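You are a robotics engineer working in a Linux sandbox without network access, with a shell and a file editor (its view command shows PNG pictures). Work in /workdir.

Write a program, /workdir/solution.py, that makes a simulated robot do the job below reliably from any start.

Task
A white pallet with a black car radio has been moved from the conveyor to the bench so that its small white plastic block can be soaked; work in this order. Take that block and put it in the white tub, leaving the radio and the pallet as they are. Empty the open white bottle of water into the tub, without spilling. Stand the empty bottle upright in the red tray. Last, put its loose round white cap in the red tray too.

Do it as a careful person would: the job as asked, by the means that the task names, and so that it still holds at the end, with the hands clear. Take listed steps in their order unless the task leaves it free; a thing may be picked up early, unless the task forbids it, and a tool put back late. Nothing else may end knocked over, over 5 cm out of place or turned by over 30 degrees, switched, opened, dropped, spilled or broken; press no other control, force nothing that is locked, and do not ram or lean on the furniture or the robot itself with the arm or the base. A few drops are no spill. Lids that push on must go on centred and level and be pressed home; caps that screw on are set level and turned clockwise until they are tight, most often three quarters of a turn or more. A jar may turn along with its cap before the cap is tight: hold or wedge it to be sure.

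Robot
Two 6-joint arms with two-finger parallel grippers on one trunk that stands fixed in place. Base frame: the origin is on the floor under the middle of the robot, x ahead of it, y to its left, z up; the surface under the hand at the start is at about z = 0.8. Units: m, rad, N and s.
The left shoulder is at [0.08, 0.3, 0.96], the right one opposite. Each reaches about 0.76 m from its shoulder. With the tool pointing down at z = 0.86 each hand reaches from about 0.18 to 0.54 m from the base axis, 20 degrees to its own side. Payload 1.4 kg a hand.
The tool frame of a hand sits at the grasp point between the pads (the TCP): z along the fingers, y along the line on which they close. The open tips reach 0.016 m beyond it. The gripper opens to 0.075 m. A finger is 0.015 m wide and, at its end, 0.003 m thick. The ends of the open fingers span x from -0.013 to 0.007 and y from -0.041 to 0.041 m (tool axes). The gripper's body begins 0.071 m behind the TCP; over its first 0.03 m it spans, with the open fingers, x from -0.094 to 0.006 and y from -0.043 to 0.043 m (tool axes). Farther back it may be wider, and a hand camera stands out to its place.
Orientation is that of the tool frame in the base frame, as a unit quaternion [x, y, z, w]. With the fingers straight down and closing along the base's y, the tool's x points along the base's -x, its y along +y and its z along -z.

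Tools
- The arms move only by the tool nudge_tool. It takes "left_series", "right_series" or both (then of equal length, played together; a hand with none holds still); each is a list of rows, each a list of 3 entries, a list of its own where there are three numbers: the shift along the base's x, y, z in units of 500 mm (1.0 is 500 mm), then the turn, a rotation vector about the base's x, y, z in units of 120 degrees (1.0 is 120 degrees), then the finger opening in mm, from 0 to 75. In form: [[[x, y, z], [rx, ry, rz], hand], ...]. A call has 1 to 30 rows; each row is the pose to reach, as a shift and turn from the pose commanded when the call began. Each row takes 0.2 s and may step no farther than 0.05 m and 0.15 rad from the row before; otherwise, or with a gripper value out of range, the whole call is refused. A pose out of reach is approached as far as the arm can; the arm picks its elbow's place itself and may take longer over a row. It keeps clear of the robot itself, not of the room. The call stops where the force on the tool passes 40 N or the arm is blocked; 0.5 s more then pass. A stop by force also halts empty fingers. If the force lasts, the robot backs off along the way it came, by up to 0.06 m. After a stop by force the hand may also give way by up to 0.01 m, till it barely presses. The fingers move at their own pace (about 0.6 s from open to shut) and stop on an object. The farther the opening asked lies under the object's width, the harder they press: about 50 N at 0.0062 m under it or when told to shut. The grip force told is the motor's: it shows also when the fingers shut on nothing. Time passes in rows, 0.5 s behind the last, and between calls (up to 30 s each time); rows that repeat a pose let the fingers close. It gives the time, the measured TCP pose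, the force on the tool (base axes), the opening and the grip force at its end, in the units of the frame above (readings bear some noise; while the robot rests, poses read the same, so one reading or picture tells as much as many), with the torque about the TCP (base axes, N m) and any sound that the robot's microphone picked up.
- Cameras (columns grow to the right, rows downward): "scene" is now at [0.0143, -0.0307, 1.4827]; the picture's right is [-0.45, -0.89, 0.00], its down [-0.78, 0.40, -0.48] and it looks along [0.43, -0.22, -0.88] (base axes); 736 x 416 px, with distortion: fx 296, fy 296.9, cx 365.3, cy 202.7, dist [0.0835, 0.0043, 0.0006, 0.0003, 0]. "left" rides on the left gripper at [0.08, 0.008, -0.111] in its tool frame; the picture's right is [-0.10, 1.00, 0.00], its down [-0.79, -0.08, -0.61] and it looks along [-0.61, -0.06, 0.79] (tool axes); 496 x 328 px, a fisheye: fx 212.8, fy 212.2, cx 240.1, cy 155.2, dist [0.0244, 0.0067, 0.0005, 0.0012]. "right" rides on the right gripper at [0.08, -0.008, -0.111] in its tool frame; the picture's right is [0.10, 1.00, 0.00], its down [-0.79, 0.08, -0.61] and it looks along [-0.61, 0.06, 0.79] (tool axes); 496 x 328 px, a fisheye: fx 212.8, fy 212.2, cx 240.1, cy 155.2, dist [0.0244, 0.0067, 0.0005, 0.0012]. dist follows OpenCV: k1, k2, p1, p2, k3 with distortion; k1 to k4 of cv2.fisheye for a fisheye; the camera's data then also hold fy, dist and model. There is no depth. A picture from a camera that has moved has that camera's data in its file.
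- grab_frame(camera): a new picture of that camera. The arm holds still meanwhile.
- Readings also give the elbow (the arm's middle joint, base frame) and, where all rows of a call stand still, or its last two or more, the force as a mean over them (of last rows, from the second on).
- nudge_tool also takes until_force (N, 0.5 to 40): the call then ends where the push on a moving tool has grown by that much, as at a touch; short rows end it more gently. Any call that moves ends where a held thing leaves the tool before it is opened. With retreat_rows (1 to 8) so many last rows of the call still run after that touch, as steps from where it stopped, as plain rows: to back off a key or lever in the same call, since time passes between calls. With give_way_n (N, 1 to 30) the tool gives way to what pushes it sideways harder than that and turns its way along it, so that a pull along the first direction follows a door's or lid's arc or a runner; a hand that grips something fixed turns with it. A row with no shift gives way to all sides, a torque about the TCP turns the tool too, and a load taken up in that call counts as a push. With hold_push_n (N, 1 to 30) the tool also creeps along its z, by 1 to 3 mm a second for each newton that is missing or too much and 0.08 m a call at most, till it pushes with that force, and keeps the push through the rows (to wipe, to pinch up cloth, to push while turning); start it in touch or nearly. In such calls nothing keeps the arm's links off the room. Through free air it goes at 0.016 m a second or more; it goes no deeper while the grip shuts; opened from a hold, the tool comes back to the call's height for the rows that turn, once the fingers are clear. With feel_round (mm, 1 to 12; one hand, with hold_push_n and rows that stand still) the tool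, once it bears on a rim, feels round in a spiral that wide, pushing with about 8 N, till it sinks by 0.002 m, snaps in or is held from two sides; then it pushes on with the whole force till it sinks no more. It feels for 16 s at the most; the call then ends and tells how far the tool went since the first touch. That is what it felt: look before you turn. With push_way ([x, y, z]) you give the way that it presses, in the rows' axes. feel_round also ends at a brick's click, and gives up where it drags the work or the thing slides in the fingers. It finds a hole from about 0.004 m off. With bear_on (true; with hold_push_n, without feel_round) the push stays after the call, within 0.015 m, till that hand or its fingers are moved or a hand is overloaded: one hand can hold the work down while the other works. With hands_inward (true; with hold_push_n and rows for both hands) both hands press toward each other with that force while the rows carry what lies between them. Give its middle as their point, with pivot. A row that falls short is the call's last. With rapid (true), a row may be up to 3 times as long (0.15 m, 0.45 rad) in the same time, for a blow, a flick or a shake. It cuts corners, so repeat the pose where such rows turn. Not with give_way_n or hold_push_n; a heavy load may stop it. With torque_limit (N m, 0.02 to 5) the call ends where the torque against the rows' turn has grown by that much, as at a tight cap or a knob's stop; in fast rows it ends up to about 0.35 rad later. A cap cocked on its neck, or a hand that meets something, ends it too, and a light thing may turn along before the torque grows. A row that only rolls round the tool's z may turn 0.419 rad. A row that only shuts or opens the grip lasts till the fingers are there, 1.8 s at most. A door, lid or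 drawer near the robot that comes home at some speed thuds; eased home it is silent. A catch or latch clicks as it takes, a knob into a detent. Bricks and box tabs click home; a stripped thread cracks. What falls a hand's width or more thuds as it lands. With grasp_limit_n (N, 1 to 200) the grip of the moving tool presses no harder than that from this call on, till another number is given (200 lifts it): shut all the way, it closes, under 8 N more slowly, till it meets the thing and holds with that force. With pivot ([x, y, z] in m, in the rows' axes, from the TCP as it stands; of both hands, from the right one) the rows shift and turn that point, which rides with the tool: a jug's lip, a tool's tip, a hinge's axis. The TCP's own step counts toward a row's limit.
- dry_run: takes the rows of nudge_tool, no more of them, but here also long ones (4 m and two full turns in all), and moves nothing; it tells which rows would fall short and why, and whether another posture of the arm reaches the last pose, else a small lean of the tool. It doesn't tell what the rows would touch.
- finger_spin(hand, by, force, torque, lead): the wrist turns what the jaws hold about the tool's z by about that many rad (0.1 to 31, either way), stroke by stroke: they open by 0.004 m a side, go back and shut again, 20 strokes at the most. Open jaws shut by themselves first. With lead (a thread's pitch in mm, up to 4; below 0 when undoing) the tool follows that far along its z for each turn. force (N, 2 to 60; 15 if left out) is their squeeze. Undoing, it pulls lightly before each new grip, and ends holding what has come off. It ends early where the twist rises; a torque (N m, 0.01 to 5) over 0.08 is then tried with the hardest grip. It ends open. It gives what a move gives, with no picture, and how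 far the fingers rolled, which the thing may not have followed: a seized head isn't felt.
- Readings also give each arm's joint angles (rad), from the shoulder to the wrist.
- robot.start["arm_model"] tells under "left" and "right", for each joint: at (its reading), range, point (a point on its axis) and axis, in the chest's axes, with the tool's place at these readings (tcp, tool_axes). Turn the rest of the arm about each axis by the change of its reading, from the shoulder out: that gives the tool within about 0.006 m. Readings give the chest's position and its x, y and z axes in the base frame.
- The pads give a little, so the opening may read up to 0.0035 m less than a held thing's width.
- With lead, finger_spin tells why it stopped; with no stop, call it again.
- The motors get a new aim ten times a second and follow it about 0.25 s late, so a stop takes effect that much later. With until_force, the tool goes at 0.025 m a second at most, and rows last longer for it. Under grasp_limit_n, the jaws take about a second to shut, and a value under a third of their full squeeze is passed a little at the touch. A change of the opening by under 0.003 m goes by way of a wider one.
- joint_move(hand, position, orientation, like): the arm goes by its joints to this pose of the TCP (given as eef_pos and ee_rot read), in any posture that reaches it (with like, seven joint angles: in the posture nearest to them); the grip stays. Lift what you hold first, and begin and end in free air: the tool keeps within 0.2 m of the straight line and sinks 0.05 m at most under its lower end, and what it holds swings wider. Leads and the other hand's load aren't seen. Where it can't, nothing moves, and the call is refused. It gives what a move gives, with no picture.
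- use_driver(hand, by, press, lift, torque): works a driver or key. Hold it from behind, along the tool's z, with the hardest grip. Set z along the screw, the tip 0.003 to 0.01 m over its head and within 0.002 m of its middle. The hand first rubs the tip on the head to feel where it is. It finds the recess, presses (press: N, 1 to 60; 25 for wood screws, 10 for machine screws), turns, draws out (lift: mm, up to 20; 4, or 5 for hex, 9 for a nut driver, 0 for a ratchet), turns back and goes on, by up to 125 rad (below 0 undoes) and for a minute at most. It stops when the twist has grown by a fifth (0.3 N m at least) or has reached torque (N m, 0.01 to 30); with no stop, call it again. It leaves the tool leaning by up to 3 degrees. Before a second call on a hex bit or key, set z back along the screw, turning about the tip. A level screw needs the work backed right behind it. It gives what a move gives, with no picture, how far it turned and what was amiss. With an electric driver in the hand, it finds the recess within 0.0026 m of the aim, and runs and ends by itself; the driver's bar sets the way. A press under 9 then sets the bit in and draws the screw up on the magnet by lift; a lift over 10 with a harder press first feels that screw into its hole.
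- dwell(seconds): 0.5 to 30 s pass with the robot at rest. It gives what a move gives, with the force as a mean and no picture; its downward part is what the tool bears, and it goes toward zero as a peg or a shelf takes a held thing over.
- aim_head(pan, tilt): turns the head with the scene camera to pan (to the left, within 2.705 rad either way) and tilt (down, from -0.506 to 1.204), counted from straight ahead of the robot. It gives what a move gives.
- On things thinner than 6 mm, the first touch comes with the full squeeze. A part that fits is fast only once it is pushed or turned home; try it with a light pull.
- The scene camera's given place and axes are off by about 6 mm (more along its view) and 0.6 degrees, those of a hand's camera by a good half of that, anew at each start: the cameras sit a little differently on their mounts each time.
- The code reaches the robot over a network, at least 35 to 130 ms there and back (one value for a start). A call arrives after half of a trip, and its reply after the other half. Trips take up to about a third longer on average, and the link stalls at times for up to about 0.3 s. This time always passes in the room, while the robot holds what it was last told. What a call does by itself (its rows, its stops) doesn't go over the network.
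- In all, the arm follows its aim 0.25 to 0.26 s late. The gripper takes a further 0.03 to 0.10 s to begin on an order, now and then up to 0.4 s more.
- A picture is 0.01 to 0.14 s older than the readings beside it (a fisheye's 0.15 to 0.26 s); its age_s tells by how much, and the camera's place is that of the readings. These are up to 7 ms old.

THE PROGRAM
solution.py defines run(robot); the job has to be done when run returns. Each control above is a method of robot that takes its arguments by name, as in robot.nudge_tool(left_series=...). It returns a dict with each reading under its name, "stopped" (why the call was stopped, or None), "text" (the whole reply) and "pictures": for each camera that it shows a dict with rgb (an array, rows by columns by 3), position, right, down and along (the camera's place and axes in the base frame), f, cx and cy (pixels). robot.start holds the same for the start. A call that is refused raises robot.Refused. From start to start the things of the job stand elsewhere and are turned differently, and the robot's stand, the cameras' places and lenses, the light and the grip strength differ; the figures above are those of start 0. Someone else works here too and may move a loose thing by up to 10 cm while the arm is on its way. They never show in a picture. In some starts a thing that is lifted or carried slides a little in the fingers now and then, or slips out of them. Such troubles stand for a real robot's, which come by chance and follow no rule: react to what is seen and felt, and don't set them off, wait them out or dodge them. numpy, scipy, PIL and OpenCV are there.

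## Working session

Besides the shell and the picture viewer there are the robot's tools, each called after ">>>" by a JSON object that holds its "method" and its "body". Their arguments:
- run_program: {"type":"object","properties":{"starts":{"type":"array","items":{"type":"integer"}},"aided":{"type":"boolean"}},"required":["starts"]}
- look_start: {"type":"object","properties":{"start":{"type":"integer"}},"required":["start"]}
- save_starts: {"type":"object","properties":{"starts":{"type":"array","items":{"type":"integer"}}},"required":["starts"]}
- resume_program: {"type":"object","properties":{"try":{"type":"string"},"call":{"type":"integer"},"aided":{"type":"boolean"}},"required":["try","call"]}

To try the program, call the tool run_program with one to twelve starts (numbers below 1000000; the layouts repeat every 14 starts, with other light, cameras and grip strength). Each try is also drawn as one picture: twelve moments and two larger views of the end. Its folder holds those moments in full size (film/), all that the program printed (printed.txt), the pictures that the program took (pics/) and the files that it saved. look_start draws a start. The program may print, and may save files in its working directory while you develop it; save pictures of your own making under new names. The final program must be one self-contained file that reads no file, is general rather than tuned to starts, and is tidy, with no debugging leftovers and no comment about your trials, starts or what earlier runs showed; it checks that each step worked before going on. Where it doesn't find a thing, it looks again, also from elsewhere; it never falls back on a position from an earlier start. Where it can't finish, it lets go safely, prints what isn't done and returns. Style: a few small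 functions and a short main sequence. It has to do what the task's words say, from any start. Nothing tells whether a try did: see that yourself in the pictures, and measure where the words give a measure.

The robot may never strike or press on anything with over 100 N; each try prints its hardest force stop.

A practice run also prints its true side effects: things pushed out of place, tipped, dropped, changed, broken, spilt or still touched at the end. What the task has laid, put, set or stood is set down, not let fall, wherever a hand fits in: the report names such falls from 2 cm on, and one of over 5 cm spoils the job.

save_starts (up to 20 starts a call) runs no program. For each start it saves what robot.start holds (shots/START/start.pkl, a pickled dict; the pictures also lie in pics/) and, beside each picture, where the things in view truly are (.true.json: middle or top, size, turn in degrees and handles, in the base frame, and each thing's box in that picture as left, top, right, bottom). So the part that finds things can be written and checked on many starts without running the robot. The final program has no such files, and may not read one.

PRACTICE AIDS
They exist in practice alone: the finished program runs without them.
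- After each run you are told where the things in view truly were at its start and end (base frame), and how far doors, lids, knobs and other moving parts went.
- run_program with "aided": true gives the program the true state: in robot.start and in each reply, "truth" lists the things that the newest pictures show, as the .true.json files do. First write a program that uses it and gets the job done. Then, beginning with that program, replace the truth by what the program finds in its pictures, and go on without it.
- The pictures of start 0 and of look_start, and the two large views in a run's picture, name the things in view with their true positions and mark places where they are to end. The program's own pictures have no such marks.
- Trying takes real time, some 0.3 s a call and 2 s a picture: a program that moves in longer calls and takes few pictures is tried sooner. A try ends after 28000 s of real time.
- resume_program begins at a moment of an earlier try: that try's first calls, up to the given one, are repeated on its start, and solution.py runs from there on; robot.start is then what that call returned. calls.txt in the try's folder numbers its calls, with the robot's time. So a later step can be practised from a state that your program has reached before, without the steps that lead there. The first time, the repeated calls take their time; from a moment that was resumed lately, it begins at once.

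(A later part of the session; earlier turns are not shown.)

```bash
cd /workdir; wc -l src/*.py; cat src/1_head.py src/2_see.py
```

```text
  205 src/1_head.py
  190 src/2_see.py
  236 src/3_arm.py
  274 src/4_skills.py
   42 src/9_debug.py
  947 total
"""Soak the pallet's block: block into the tub, water over it, bottle and cap into the red tray.

The head camera maps the bench. Near a thing, the hand's own camera tells where the hand truly is on that map.
Lengths are in metres and angles in degrees, unless noted; a thing's pose is that of the middle of its foot.
"""
import copy
import functools
from typing import Callable, NamedTuple

import cv2
import numpy as np
from scipy import ndimage
from scipy.spatial.transform import Rotation as Rot

BENCH = 0.80
UP = np.array([0.0, 0.0, 1.0])
MAP, MAP_STEP = ((0.15, 0.95), (-0.6, 0.6)), 0.004


class Shape(NamedTuple):
    size: tuple                 # along its x, y and z; the fingers close along y
    corner: float               # radius of its upright corners
    far_match: float            # a poorer fit to a picture of the whole bench is not this thing
    near_match: float           # the same for a close look
    hole: tuple = ()            # a dark spot, then the light spots that it stands out against


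THINGS = {
    "tub": Shape((0.130, 0.090, 0.040), 0.010, 0.65, 0.65),
    "bottle": Shape((0.060, 0.060, 0.148), 0.030, 0.55, 0.45, ((0, 0, 0.148), (0, 0, 0.12), (0, 0, 0.1))),
    "tray": Shape((0.160, 0.110, 0.055), 0.008, 0.5, 0.5),
    "cap": Shape((0.030, 0.030, 0.016), 0.015, 0.92, 0.55),
    "block": Shape((0.026, 0.050, 0.018), 0.0005, 0.75, 0.92,
                   tuple((x, y, 0.018) for x, y in ((-0.004, -0.006), (-0.004, -0.016), (-0.004, 0.004), (0.006, -0.006)))),
}
SIZE = {name: np.array(shape.size) for name, shape in THINGS.items()}
ROUND, FLAT, BOXES = ("cap", "bottle"), ("cap", "block"), ("tub", "tray")
FLOOR = 0.004                   # thickness of a box's bottom
BOTTLE_PROFILE = [(0.026, 0.0), *((0.03, z) for z in np.linspace(0.005, 0.098, 10)), (0.027, 0.108),
                  (0.018, 0.119), (0.0125, 0.125), (0.0145, 0.13), (0.012, 0.134), (0.0115, 0.148)]
OPENING = {"block": 75, "cap": 60, "bottle": 75}        # mm, on the way to each
POUR_TILTS = np.array([55, 68, 78, 85, 92, 99, 106, 114, 122, 130.0])

# In the tool frame: the spot of the pads that takes flat things, the camera, and the hull of a shut finger.
PINCH, CAMERA = np.array([-0.001, 0.0, 0.008]), np.array([0.08, 0.0, -0.111])
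FINGER = np.array([(-0.013, 0, 0.018), (0.007, 0, 0.018), (0.007, 0.005, 0.018), (0.007, 0, -0.06),
                   (0.007, 0.032, -0.05), (-0.07, 0, -0.05), (-0.02, 0, 0)])


class Trouble(Exception):
    """A step did not go as planned; a new look may put it right."""


# ---------------------------------------------------------------- geometry

class Pose:
    """One rigid pose, or a stack of them."""

    def __init__(self, p, rot):
        self.p, self.rot = np.asarray(p, float), rot

    def __mul__(self, other):
        return Pose(self.p + self.rot.apply(other.p), self.rot * other.rot)

    def __getitem__(self, index):
        return Pose(self.p[index], self.rot[index])

    def inv(self):
        return Pose(-self.rot.inv().apply(self.p), self.rot.inv())

    def shifted(self, by):
        return Pose(self.p + by, self.rot)

    def points(self, local):
        return self.p[..., None, :] + np.asarray(local) @ np.swapaxes(self.rot.as_matrix(), -1, -2)

    def axis(self, index):
        return self.rot.as_matrix()[..., index]

    def yaw(self):
        x = self.axis(0)
        return np.degrees(np.arctan2(x[..., 1], x[..., 0]))

    def lean(self):
        """The angle of its z from straight down."""
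        return np.degrees(np.arccos(np.clip(-self.axis(2)[..., 2], -1, 1)))


def turn(yaw, pitch=0.0):
    return Rot.from_euler("ZY", np.stack(np.broadcast_arrays(yaw, pitch), -1), degrees=True)


def tool(heading, lean):
    """Fingers closing level, leaning from straight down toward a heading."""
    return turn(heading, 180.0 - lean)


def grid(*axes):
    return [a.ravel() for a in np.meshgrid(*axes, indexing="ij")]


def dot(a, b):
    return (a * b).sum(-1)


def scatter(spread, count):
    return np.random.default_rng(1).uniform(-1, 1, (count, len(spread))) * spread


def maximise(score, seeds, spread, rounds=12, keep=20, count=200):
    """Evolve the best of the seeds (rows) toward a peak of the score; gives the best score and its row."""
    rng = np.random.default_rng(0)
    rows, scores = seeds, score(seeds)
    for k in range(rounds):
        order = np.argsort(-scores)[:keep]
        rows, scores = rows[order], scores[order]
        a, b, c = rows[rng.integers(len(rows), size=(3, count))]
        noise = rng.standard_normal(a.shape) * rng.random((count, 1)) * spread * 0.1**(k / rounds)
        new = a + rng.choice([0.0, 0.6], (count, 1)) * (b - c) + noise
        rows, scores = np.vstack([rows, new]), np.r_[scores, score(new)]
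    return scores.max(), rows[scores.argmax()]


def best(options):
    return max(options, key=lambda option: option[0])


def interpolate(waypoints, step, angle):
    """Poses along straight lines through the waypoints, at most step and angle (rad) apart."""
    places, turns = [], []
    for a, b in zip(waypoints, waypoints[1:]):
        swing = (b.rot * a.rot.inv()).as_rotvec()
        count = int(max(np.linalg.norm(b.p - a.p) / step, np.linalg.norm(swing) / angle)) + 1
        part = np.linspace(0, 1, count + 1)[1:, None]
        places.append(a.p + part * (b.p - a.p))
        turns.append(Rot.from_rotvec(part * swing) * a.rot)
    return Pose(np.vstack(places), Rot.concatenate(turns))


def prism(across, above):
    """Signed distance to an upright solid, from the distances to its outline and to its top."""
    return np.hypot(np.maximum(across, 0), np.maximum(above, 0)) + np.minimum(np.maximum(across, above), 0)


def outline_distance(name, pose, points):
    """Signed distance from points to a thing's outline, seen from above."""
    radius = THINGS[name].corner
    beyond = abs((points - pose.p) @ pose.rot.as_matrix()) - SIZE[name] / 2 + radius
    return prism(beyond[..., 0], beyond[..., 1]) - radius


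@functools.cache
def mesh(name):
    """A thing's surface in its own frame: rings of corners from foot to top, and the planes of the bands of
    faces between them, with its bottom as the first band and its top as the last."""
    radius, ring, ways = THINGS[name].corner, [], []
    for quarter in range(4):
        a, b = SIZE[name][[quarter % 2, 1 - quarter % 2]] / 2 - radius
        side, bend = ([], np.arange(0, 90, 11.25)) if name in ROUND else (np.linspace(-b, b, 10)[1:-1], [0, 45, 90])
        ways.append(turn(90 * quarter + np.r_[np.zeros(len(side)), bend]).apply([1.0, 0, 0]))
        ring.append(turn(90.0 * quarter).apply([[a, y, 0] for y in [*side, *[b] * len(bend)]]))
    profile = BOTTLE_PROFILE if name == "bottle" else [(radius, z) for z in np.linspace(0, SIZE[name][2], 5)]
    corners = np.array([np.vstack(ring) + r * np.vstack(ways) + z * UP for r, z in profile])
    normals = np.cross(np.roll(corners, -1, 1)[:-1] - corners[:-1], np.diff(corners, axis=0))
    normals = np.concatenate([0 * normals[:1] - UP, normals, 0 * normals[:1] + UP])
    return corners, normals, dot(normals, corners[np.r_[0, :len(corners)]])


def solid(name, pose, swell=1.0):
    return pose.points(swell * mesh(name)[0].reshape(-1, 3))


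class Scene:
    """What stands on the bench, as last seen, and what has been done to it."""

    def __init__(self):
        self.things, self.clutter = {}, []
        self.offset = np.zeros(3)           # where a hand is on this map, less where its readings put it
        self.set_down, self.missed, self.pours = set(), set(), 0
        self.shade, self.dry_shade = None, None

    def inside(self, name, box):
        """Whether a thing is seen in a box, or was set down there and is seen nowhere else."""
        if name not in self.things:
            return name in self.set_down
        return outline_distance(box, self.things[box], self.things[name].p) < 0

    def watered(self):
        return self.pours > 0 and self.shade > self.dry_shade + 0.06

    def free_space(self, points, **slack):
        """Distance from points to the bench and what stands on it. Slack lets them come closer to a thing."""
        height = points[..., 2] - BENCH
        cells = [(points[..., k] - MAP[k][0]) / MAP_STEP for k in (0, 1)]
        gaps = [height + slack.get("bench", 0.012)]
        for top, across in self.clutter:
            gaps.append(prism(ndimage.map_coordinates(across, cells, order=1, mode="nearest"), height - top))
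        for name, pose in self.things.items():
            across, above = outline_distance(name, pose, points), height - SIZE[name][2]
            if name == "bottle":
                gap = np.minimum(prism(across, above + 0.035), prism(across + 0.013, above)) - 0.006
            else:
                gap = prism(abs(across + 0.002) - 0.002 if name in BOXES else across, above)
            gaps.append(gap + slack.get(name, 0))
        return np.min(gaps, axis=0)
# ---------------------------------------------------------------- seeing

def features(rgb, blur):
    """Layers: the edge's doubled direction (two), brightness, and two hues (cyan over red, green over blue)."""
    log = np.log(rgb.astype(np.float32) + 12)
    light = cv2.GaussianBlur(log.mean(2), (0, 0), blur - 0.4)
    cool = cv2.GaussianBlur(log[..., 1:].mean(2) - log[..., 0], (0, 0), blur)
    green = cv2.GaussianBlur(log[..., 1] - log[..., 2], (0, 0), blur)
    slopes = np.array([dx + 1j * dy for dy, dx in map(np.gradient, (light, 2.5 * cool))])
    strength = np.sqrt((abs(slopes)**2).sum(0)) + 1e-6
    edge = (slopes**2).sum(0) / strength / (cv2.GaussianBlur(strength, (0, 0), 2.5 * blur) + 0.006 / blur)
    return np.float32(np.dstack([edge.real, edge.imag, light - np.percentile(light, 85), cool, green]))


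def sample(layers, pixels):
    """The layers at pixels (column + i row), layer first; all zero outside the picture."""
    table = np.resize(pixels.astype(np.complex64), (pixels.size // 512 + 1, 512))
    values = cv2.remap(layers, table.real, table.imag, cv2.INTER_LINEAR)
    return values.reshape(table.size, -1)[:pixels.size].T.reshape(-1, *pixels.shape)


class View:
    """A picture with its camera, its features sharp and blurred, and the part of it that is clear to use."""

    def __init__(self, picture, correction=Pose(np.zeros(3), Rot.identity())):
        self.camera, self.position = picture, correction.points([picture["position"]])[0]
        self.axes = correction.rot.apply([picture[k] for k in ("right", "down", "along")]).T
        self.on_hand = picture["model"] == "fisheye"
        self.layers = {blur: features(picture["rgb"], blur) for blur in (1, 2.5)}
        rows, columns = np.indices(picture["rgb"].shape[:2])
        self.clear = np.float32(np.hypot(columns - picture["cx"], rows - picture["cy"]) < 1.12 * picture["f"])

    def pixels(self, points):
        x, y, z = np.moveaxis((points - self.position) @ self.axes, -1, 0)
        lens, off = self.camera, np.hypot(x, y) + 1e-9
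        if self.on_hand:
            r, terms = np.arctan2(off, z), lens["dist"]
        else:
            r, terms = off / np.maximum(z, 0.05), lens["dist"][[0, 1, 4]]
        scale = r * np.polyval([*terms[::-1], 1.0], r * r) / off
        return lens["f"] * x * scale + lens["cx"] + 1j * (lens["fy"] * y * scale + lens["cy"])

    def colours(self, points):
        return sample(self.layers[1], self.pixels(points))[2:]

    def without(self, *solids):
        """The view less what the hulls of those sets of points cover."""
        view = copy.copy(self)
        view.clear = self.clear.copy()
        for points in solids:
            pixels = self.pixels(points[(points - self.position) @ self.axes[:, 2] > 0])
            if len(pixels):
                hull = cv2.convexHull(np.int32(np.c_[pixels.real, pixels.imag].round()))
                cv2.fillConvexPoly(view.clear, hull, 0)
                cv2.polylines(view.clear, [hull], True, 0, 9 if self.on_hand else 3)
        return view


def contour(view, name, poses):
    """The edges that a stack of poses of a thing would show. For each piece: the number of its pose, its middle
    and its run in the picture, and whether it belongs to the silhouette or only to the rim of the top."""
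    corners, normals, offsets = mesh(name)
    eyes = poses.rot.inv().apply(view.position - poses.p)
    facing = np.int8(np.tensordot(eyes, normals, (1, 2)) > offsets)
    level, upright = np.diff(facing, axis=1), (np.roll(facing, 1, 2) - facing)[:, 1:-1]
    level[:, -1] += 2 * facing[:, -1] * facing[:, -2]
    kinds = np.concatenate([level, upright], 1).reshape(len(eyes), -1)
    starts = np.concatenate([corners, corners[:-1]]).reshape(-1, 3)
    ends = np.concatenate([np.roll(corners, -1, 1), corners[1:]]).reshape(-1, 3)
    owner, piece = np.nonzero(kinds)
    axes, kind = poses.rot.as_matrix()[owner], kinds[owner, piece]
    a, b = (view.pixels(poses.p[owner] + np.einsum("nij,nj->ni", axes, p[piece])) for p in (starts, ends))
    return owner, (a + b) / 2, (b - a) * np.sign(kind), kind != 2


def match(view, name, poses, blur=1):
    """How well each of a stack of poses of a thing fits a picture: about 1 for the true one. Edges must run
    along its contour, and what lies inside must be red for the tray, else white and cooler than the bench."""
    owner, middle, run, outer = contour(view, name, poses)
    out = 1j * run / (abs(run) + 1e-9)
    on, inside, outside = (sample(view.layers[blur], middle + away * blur * out) for away in (0, -2.2, 2.2))
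    length = abs(run) * sample(view.clear, middle)[0]

    def mean(values, share=1):
        total, seen, whole = (np.bincount(owner, x * share, len(poses.p)) for x in (values * length, length, abs(run)))
        return total / np.maximum(seen, (0.45 if view.on_hand else 0.75) * whole + 1e-9)

    score = mean(np.minimum(((on[0] + 1j * on[1]) * out.conj()**2).real / 1.8, 1))
    if name == "tray":
        return score + mean(0.5 * np.tanh((outside[3] - inside[3]) / 0.4) - 0.4 * (inside[3] > -0.4), outer)
    tint = mean(np.tanh((inside[3] - outside[3]) / 0.035), outer)
    dark, gaudy = (-1.3 if view.on_hand else -0.6) - inside[2], 2 * np.hypot(inside[3], inside[4]) - 0.5
    score += 0.5 * (abs(tint) if name == "block" else tint) - mean(np.clip(4 * np.maximum(dark, gaudy), 0, 1), outer)
    if THINGS[name].hole and not (name == "bottle" and view.on_hand):
        light = view.colours(poses.points(THINGS[name].hole))[0]
        score += 0.25 * np.tanh((light[:, 1:].min(1) - light[:, 0]) / 0.2)
    return score


def search(view, name, scene):
    """Where on the bench a picture shows a thing, or None. Small things lie clear of all else."""
    small = name in FLAT
    step = 0.004 if small else 0.007
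    spots = np.column_stack(grid(np.arange(0.25, 0.8, step), np.arange(-0.52, 0.46, step), [BENCH]))

    def possible(places):
        within = ((places >= spots[0]) & (places <= spots[-1])).all(1)
        return within & (scene.free_space(places + 0.005 * UP) > 0.006) if small else within

    def poses(rows):
        return Pose(np.c_[rows[:, :2], np.full(len(rows), BENCH)], turn(rows[:, 2]))

    def merit(rows):
        return match(view, name, poses(rows)) - ~possible(poses(rows).p)

    light, cool, _ = view.colours(spots + 0.7 * SIZE[name][2] * UP)
    cool -= np.percentile(cool[light > -0.25], 30)
    likely = possible(spots) & (cool < -0.4 if name == "tray" else (cool > 0.012) & (cool < 0.25) & (light > -0.6))
    if likely.sum() < 6:
        return None
    index, yaw = grid(np.flatnonzero(likely), [0] if name in ROUND else np.arange(0, 360 if small else 180, 15))
    parts = np.array_split(np.c_[spots[index, :2], yaw], 6 + len(yaw) // 5000)
    score, row = best(maximise(merit, seeds, [0.005, 0.005, 8], 8, count=100) for seeds in parts)
    debug('search', name, round(score, 2), row)
    return poses(row[None])[0] if score > THINGS[name].far_match else None


def refine(view, name, expected, shifts, turns):
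    """The pose near the expected one that fits a hand's picture best, and its score. The thing is looked for
    within those shifts along, and turns about, its own axes."""
    middle, spread = SIZE[name][2] / 2 * UP, np.r_[shifts, turns]

    def poses(rows):
        rot = Rot.from_rotvec(rows[:, 3:], degrees=True)
        return expected * Pose(middle + rows[:, :3] - rot.apply(middle), rot)

    def merit(blur):
        return lambda rows: match(view, name, poses(rows), blur) - 0.05 * dot(rows, rows / spread**2)

    fine = np.r_[np.minimum(shifts, 0.007), np.array(turns) / 3]
    rough = [maximise(merit(2.5), seeds * [part, part, 1, 1, 1, 1], fine, 8)[1]
             for part, seeds in zip((0.3, 0.4, 0.5, 0.7, 1, 1), np.split(scatter(spread, 24000), 6))]
    score, row = best(maximise(merit(1), row + scatter(fine, 1500), fine / 1.5, 14) for row in rough)
    return score, poses(row[None])[0]


def map_clutter(view):
    """The dark or gaudy things on the bench, as a height and a map of the distance to what stands that high.
    A wide dark patch is a radio's face, with its case behind it and its flat pallet round it."""
    x, y = np.meshgrid(*(np.arange(*span, MAP_STEP) for span in MAP), indexing="ij")
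    points = np.dstack([x, y, np.full_like(x, BENCH + 0.035)])
    colours = view.colours(points)
    middle = (abs(x - 0.5) < 0.12) & (abs(y) < 0.45) & (colours[0] > -0.25)
    light, cool, green = (layer - np.median(layer[middle]) for layer in colours)
    bench = ndimage.binary_opening((abs(light) < 0.2) & (np.hypot(cool, green) < 0.05), iterations=3)
    beyond_edge = np.maximum.accumulate(bench) & (sample(view.clear, view.pixels(points))[0] > 0.9)
    dark = ndimage.binary_fill_holes(ndimage.binary_closing(beyond_edge & (light < -0.8), iterations=2))
    faces = ndimage.binary_opening(dark & (abs(cool) < 0.4), np.ones((24, 40)))
    faces = ndimage.binary_dilation(faces, iterations=12, mask=dark)
    to_tall = ndimage.distance_transform_edt(~ndimage.binary_dilation(faces, [[0], [1], [1]], 25), MAP_STEP)
    low = beyond_edge & ((light < -0.65) | (np.hypot(cool, green) > 0.25)) & (to_tall > 0.07)
    to_low = ndimage.distance_transform_edt(~ndimage.binary_opening(low), MAP_STEP)
    return [(0.155, to_tall - 0.012), (0.018, to_tall - 0.03), (0.06, to_low - 0.005)]


def tub_shade(view, tub):
    """How dark and blue the inside of the tub is; water adds to both."""
    spots = np.column_stack(grid(np.linspace(-0.045, 0.045, 19), np.linspace(-0.028, 0.028, 13), [0.028]))
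    light, cool, _ = view.colours(tub.points(spots))
    return np.mean(2 * cool - light)


def camera_error(view, hand, width):
    """How far a hand's camera sits from its given place (tool frame), by where it shows the dark finger tips."""
    tip = np.array([(-0.021, 0, -0.005), (-0.005, 0, 0.015), (0.006, 0, 0.015), (0.006, 0.002, 0.015), (0.006, 0.01, -0.02)])
    line = np.vstack([np.linspace(a, b, 6, endpoint=False) for a, b in zip(tip, tip[1:])]) + [0, width / 2, 0]

    def contrast(errors, side):
        pixels = view.pixels(hand.points(line * [1, side, 1] - errors[:, None]))
        run = np.diff(pixels)
        middle, across, weights = pixels[:, :-1] + run / 2, side * 1j * run / abs(run), np.sqrt(abs(run))
        outside, inside = (sample(view.layers[1], middle + away * across)[2] for away in (-1, 1))
        return dot(np.tanh(outside - inside), weights) / weights.sum(1)

    spread = np.array([0.01, 0.008, 0.012])
    score, error = maximise(lambda rows: contrast(rows, 1) + contrast(rows, -1), scatter(spread, 2000), spread / 4)
    debug('camera', round(score, 2), error * 1000)
    return error if score > 0.4 and all(abs(error) < 1.2 * spread) else np.zeros(3)
```

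```bash
cd /workdir; cat src/3_arm.py
```

```text
# ---------------------------------------------------------------- arms

class Arm:
    """One arm, with its readings put right by what the hands' cameras last saw."""

    def __init__(self, robot, scene, side):
        self.robot, self.scene, self.side, self.sign = robot, scene, side, 1 if side == "left" else -1
        self.reply, self.opening = robot.start, 75
        self.rise, self.twist = 0.0, Rot.identity()                 # this arm's own part of the correction
        self.held, self.grip, self.taken_at = None, None, None      # the grip is the thing's pose in the tool frame
        self.parking = Pose([0.30, 0.55 * self.sign, 1.05], tool(45.0 * self.sign, 40.0))
        self.camera_error = camera_error(View(robot.start["pictures"][side]), self.reading(), self.width())

    def reading(self):
        return Pose(self.reply[self.side + "_eef_pos"], Rot.from_quat(self.reply[self.side + "_ee_rot"]))

    def pose(self):
        return self.reading().shifted(self.scene.offset + self.rise * UP) * Pose(np.zeros(3), self.twist)

    def correct(self, pose):
        x, y, self.rise = pose.p - self.reading().p
        self.scene.offset, self.twist = np.array([x, y, 0.0]), self.reading().rot.inv() * pose.rot

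    def width(self):
        return self.reply[self.side + "_width"]

    def view(self):
        """A new picture from the hand's camera, without the fingers."""
        picture = self.robot.grab_frame(camera=self.side)["pictures"][self.side]
        view = View(picture, self.pose() * Pose(self.camera_error, Rot.identity()) * self.reading().inv())
        return view.without(*(self.pose().points((FINGER + [0, self.width() / 2, 0]) * [1, side, 1]) for side in (-1, 1)))

    def move(self, *waypoints, step=0.03, angle=0.1, rest=0, **options):
        """Go from the measured pose through the waypoints; this also takes up the joints' sag."""
        origin = self.pose()
        path = interpolate([origin, *waypoints] + [waypoints[-1]] * rest, step, angle)
        for first in range(0, len(path.p), 30):
            part = path[first:first + 30]
            shifts = (part.p - origin.p) / 0.5
            turns = (part.rot * origin.rot.inv()).as_rotvec(degrees=True) / 120
            rows = [[s.tolist(), t.tolist(), self.opening] for s, t in zip(shifts, turns)]
            self.reply = self.robot.nudge_tool(**{self.side + "_series": rows}, **options)
            origin = part[-1]
            self.check_hold()
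            if self.reply["stopped"]:
                raise Trouble(f"the {self.side} arm was stopped: {self.reply['stopped']}")

    def distance(self, goal):
        return np.linalg.norm(self.pose().p - goal.p)

    def reach(self, goal, within=0.012, at_most=0.03, **pace):
        """Move to a pose, and on while the soft joints leave the hand off it, but press down only once more."""
        for attempt in range(4):
            self.move(goal, **pace)
            debug('reach', (self.pose().p - goal.p) * 1000) if within < .01 or self.distance(goal) > within else 0
            if self.distance(goal) < within or (attempt and self.pose().p[2] > goal.p[2]):
                break
        if self.distance(goal) > at_most:
            raise Trouble(f"the {self.side} hand does not get to its place")

    def set_opening(self, opening, **options):
        self.opening = opening
        self.move(self.pose(), rest=2, **options)

    def check_hold(self):
        if self.held and not -0.007 < self.width() - SIZE[self.held][1] < 0.006:
            lost, self.held = self.held, None
            raise Trouble(f"the {lost} is not in the fingers")

    def posture(self, hand):
        """For a stack of tool poses: the margin to the joints' limits (rad) and points along the wrist."""
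        base, upper, fore = self.scene.offset + [0.06, 0.3 * self.sign, 0.96], 0.264, 0.2523
        wrist = hand.p + hand.rot.apply([-0.0436, 0.0, -0.1665])
        out = (wrist - base) * [1, 1, 0]
        out /= np.linalg.norm(out, axis=1, keepdims=True)
        across, fingers, back = np.cross(UP, out), hand.axis(2), -hand.axis(0)
        pitch = np.arctan2(-fingers[:, 2], dot(fingers, out))
        top = out * np.sin(pitch)[:, None] + UP * np.cos(pitch)[:, None]
        yaw = np.arcsin(np.clip(dot(fingers, across), -1, 1))
        roll = np.arctan2(dot(back, np.cross(top, fingers)), dot(back, top))
        knuckle = wrist - 0.074 * np.cross(across, top)
        r, h = dot(knuckle - base, out) - 0.02, knuckle[:, 2] - base[2]
        span = np.hypot(r, h)
        rise = np.arctan2(h, r) + np.arccos(np.clip((upper**2 + span**2 - fore**2) / (2 * upper * span), -1, 1))
        droop = np.arctan2(upper * np.sin(rise) - h, r - upper * np.cos(rise)) + 0.24
        elbow = base + out * (0.02 + upper * np.cos(rise))[:, None] + UP * upper * np.sin(rise)[:, None]
        margin = np.min([1.536 - abs(pitch - droop), 1.45 - abs(yaw), 2.06 - abs(roll),
                         10 * (upper + fore - span), 2.9 - rise - droop], axis=0)
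        links = [wrist + 0.05 * top, (wrist + knuckle) / 2, knuckle, 0.7 * knuckle + 0.3 * elbow]
        return margin, np.stack(links, 1)


def hand_balls(opening, held=None, grip=None):
    """The hand, its camera and what it holds as balls (x, y, z, radius) in the tool frame."""
    finger = [(0.013, 0.003, (-0.009, 0.003)), (0.0, 0.005, (0.002, -0.014)), (-0.01, 0.006, (0.001, -0.022)),
              (-0.02, 0.007, (0.0, -0.034)), (-0.035, 0.010, (-0.003, -0.025, -0.047)),
              (-0.052, 0.013, (-0.006, -0.033, -0.06, -0.082))]
    balls = [(x, side * (opening / 2 + r - 0.001), z, r) for z, r, xs in finger for x in xs for side in (-1, 1)]
    balls += [(x, y, -0.07, 0.015) for x in (-0.008, -0.044, -0.08) for y in (-0.03, 0.0, 0.03)]
    balls += [(-0.083, 0, -0.09, 0.015), (-0.044, 0, -0.1, 0.032), (-0.044, 0, -0.15, 0.034)]
    balls += [(x, 0, -0.122, 0.01) for x in (0.01, 0.035, 0.06)] + [(0.087, 0, -0.121, 0.022)]
    if held == "bottle":
        balls += [(*p, 0.012) for p in grip.points(turn(np.arange(0, 360, 90)).apply([0.02, 0, 0.01]))]
        balls += [(*p, 0.03) for p in grip.points(np.outer([0.03, 0.06, 0.09], UP))]
    elif held:
        balls += [(*p, 0.013) for p in grip.points([(0, side * (SIZE[held][1] / 2 - 0.013), 0.009) for side in (-1, 1)])]
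    return np.array(balls)


# ---------------------------------------------------------------- planning

def clearance(scene, arm, hands, balls, handled, enough=0.03, **slack):
    """Room between the arm and all but the handled thing for a stack of tool poses, less a toll near the joints' limits."""
    margin, links = arm.posture(hands)
    room, near = np.zeros(len(margin)), margin > -0.3
    if near.any():
        points = np.concatenate([hands[near].points(balls[:, :3]), links[near]], 1)
        radii = np.r_[balls[:, 3], [0.042] * links.shape[1]]
        room[near] = (scene.free_space(points, **slack, **{str(handled): 1.0}) - radii).min(1)
    return np.minimum(room, enough) - np.interp(margin, [-5, 0, 0.2, 0.8], [2, 0.02, 0.0025, 0])


def grip_for(name, lean):
    """The pose in the tool frame of an upright thing that is taken at such a lean."""
    rot = tool(0.0, lean).inv()
    spot = {"bottle": [0, 0, 0.085], "cap": [0, 0, 0.014], "block": [-0.003, 0, 0.014]}[name]
    return Pose(PINCH * (name in FLAT) - rot.apply(spot), rot)


def plan_grasp(scene, arm, name):
    """The merit of the best way to take a thing, its tool pose and its grip."""
    thing = scene.things[name]
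    low, liked, high = {"bottle": (56, 65, 80), "cap": (15, 36, 50), "block": (15, 38, 50)}[name]
    headings = np.arange(-120, 121, 5.0) if name in ROUND else thing.yaw() + np.array([0.0, 180.0])
    heading, lean = grid(headings, np.arange(low, high + 1, 3.0))
    grips = grip_for(name, lean)
    hands = Pose(np.tile(thing.p, (len(lean), 1)), turn(heading)) * grips.inv()
    balls = hand_balls(OPENING[name] / 1000)
    if name in FLAT:
        line_of_sight = np.linspace(CAMERA, PINCH + [0.008, 0, 0.01], 12)[:-2]
        balls = np.vstack([balls, np.c_[line_of_sight, np.full(10, 0.008)]])
    merit = np.minimum(clearance(scene, arm, hands, balls, name, bench=0.022 if name in FLAT else 0.012),
                       clearance(scene, arm, hands.shifted(-0.05 * hands.axis(2)), balls, name) + 0.005)
    merit -= 3e-4 * abs(lean - liked)
    return merit.max(), hands[merit.argmax()], grips[merit.argmax()]


def plan_release(scene, arm, name, grip, box):
    """The merit and tool pose of the best way to set a flat thing down in a box. It may be tipped a little."""
    limits = np.array([*(SIZE[box][:2] / 2 - 0.022), 0.005, 150, 12, 15])
    balls = hand_balls(SIZE[name][1] + 0.008, name, grip)

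    def hands(rows):
        x, y, lift, heading, bank, rock = np.clip(rows, -limits, limits).T
        rot = Rot.from_euler("ZXY", np.c_[heading, bank, rock], degrees=True)
        edge = abs(rot.as_matrix()[:, 2, :2]) @ SIZE[name][:2] / 2
        return Pose(scene.things[box].points(np.c_[x, y, FLOOR + 0.005 + lift + edge]), rot) * grip.inv()

    def merit(rows):
        poses = hands(rows)
        room = np.minimum(clearance(scene, arm, poses, balls, name, bench=0.022, **{box: 0.007}),
                          clearance(scene, arm, poses.shifted(0.075 * UP), balls, name))
        height, off_centre = (poses * grip).p[:, 2] - BENCH - FLOOR, np.hypot(rows[:, 0], rows[:, 1])
        return room - 0.35 * height - 0.02 * off_centre - 5e-5 * abs(rows[:, 4:]).sum(1)

    value, row = maximise(merit, scatter(limits, 5000), limits / 3, 16, 30)
    return value, hands(row[None])[0]


def room_to_move(scene, arm, name, box):
    merit, _, grip = plan_grasp(scene, arm, name)
    return min(merit, plan_release(scene, arm, name, grip, box)[0] + 0.01)


def plan_stand(scene, arms, arm):
    """The tool pose that stands the held bottle in that corner of the tray which leaves most room to bring the cap."""
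    options, headings = [], np.arange(-110, 111, 5.0)
    for foot in scene.things["tray"].points(np.column_stack(grid([-0.035, 0.035], [-0.008, 0.008], [FLOOR]))):
        hands = Pose(np.tile(foot, (len(headings), 1)), turn(headings)) * arm.grip.inv()
        merit = np.min([clearance(scene, arm, hands.shifted(by), hand_balls(0.075), "bottle")
                        for by in (0, 0.07 * UP, -0.06 * hands.axis(2))], axis=0)
        later = copy.copy(scene)
        later.things = {**scene.things, "bottle": Pose(foot, turn(0.0))}
        for_cap = max(room_to_move(later, either, "cap", "tray") for either in arms)
        options.append((min(merit.max() + 0.01, for_cap) + 0.1 * merit.max(), hands[merit.argmax()]))
    debug('stand', [round(float(option[0]), 3) for option in options])
    return best(options)[1]


def plan_look(scene, arm, box):
    """A tool pose from which the hand's camera sees a box beside the held bottle."""
    steepest = max(arm.grip.inv().lean() - 38, 25)
    heading, lean, side, distance = grid(np.arange(-100, 101, 10.0), steepest + np.arange(0, 11, 5), [-1, 1], [0.26, 0.3, 0.34])
    rot = tool(heading, lean)
    ray = np.c_[np.full(len(side), -0.234), 0.544 * side, np.full(len(side), 0.803)]
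    hands = Pose(scene.things[box].p + 0.03 * UP - rot.apply(CAMERA + distance[:, None] * ray), rot)
    merit = clearance(scene, arm, hands, hand_balls(0.06, "bottle", arm.grip), "bottle", enough=0.05)
    merit -= 0.03 * np.linalg.norm(hands.p - arm.pose().p, axis=1) + 0.05 * distance
    debug('look', heading[merit.argmax()], lean[merit.argmax()], side[merit.argmax()], distance[merit.argmax()], merit.max())
    return hands[merit.argmax()]


def plan_pour(scene, arm):
    """Tool poses that tip the held bottle step by step with its mouth low over the tub."""
    tub, heights = scene.things["tub"], np.arange(0.1, 0.2, 0.01)
    ways, sides = np.arange(-180, 180, 10.0), np.r_[-55:-14:10, 15:56:10]
    way, side, tilt, height = grid(ways, sides, POUR_TILTS, heights)
    rot = turn(way, tilt) * turn(side)
    throw = np.interp(tilt, [55, 80, 105, 125], [0.0, 0.02, 0.02, 0.003])
    mouths = tub.p + height[:, None] * UP - throw[:, None] * turn(way).apply([1.0, 0, 0])
    hands = Pose(mouths - rot.apply(SIZE["bottle"][2] * UP), rot) * arm.grip.inv()
    room = clearance(scene, arm, hands, hand_balls(0.06, "bottle", arm.grip), "bottle")
    costs = (height + 5 * np.maximum(0.027 - room, 0)).reshape(-1, len(POUR_TILTS), len(heights))
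    level, cost = costs.argmin(2), costs.min(2)
    way, side = grid(ways, sides)
    pick = np.argmin(cost.mean(1) + 0.5 * cost.max(1) + 0.03 * np.sin(np.radians(way - tub.yaw()))**2 + 2e-4 * abs(side))
    debug('pour', way[pick], side[pick], heights[level[pick]], cost[pick].max())
    if cost[pick].max() > 0.33:
        raise Trouble("there is no room to pour")
    return [hands[np.ravel_multi_index((pick, k, n), costs.shape)] for k, n in enumerate(level[pick])]


def travel(scene, arm, goal):
    """Take the hand to a pose in the open by the lowest path that is well clear."""
    here, balls, paths = arm.pose(), hand_balls(arm.width(), arm.held, arm.grip), []
    for level, inward in zip(*grid(np.arange(0.88, 1.15, 0.03), [-0.06, 0.0, 0.06, 0.12])):
        rise, drop = (end.shifted(max(level - end.p[2], 0) * UP) for end in (here, goal))
        across = interpolate([rise, drop], 0.02, 0.05)
        waypoints = [here, rise, across[len(across.p) // 2].shifted([-inward, 0, 0]), drop, goal]
        room = clearance(scene, arm, interpolate(waypoints, 0.02, 0.1), balls, arm.held, enough=0.05)
        paths.append((-np.linalg.norm(0.05 - room, 4) - 0.03 * (level + abs(inward)), waypoints, room))
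    _, waypoints, room = best(paths)
    debug('travel', np.array([room[0], room.min(), room[-1]]), waypoints[2].p)
    for last, waypoint in zip(waypoints, waypoints[1:]):
        if not np.allclose(waypoint.p, last.p):
            arm.reach(waypoint)
```

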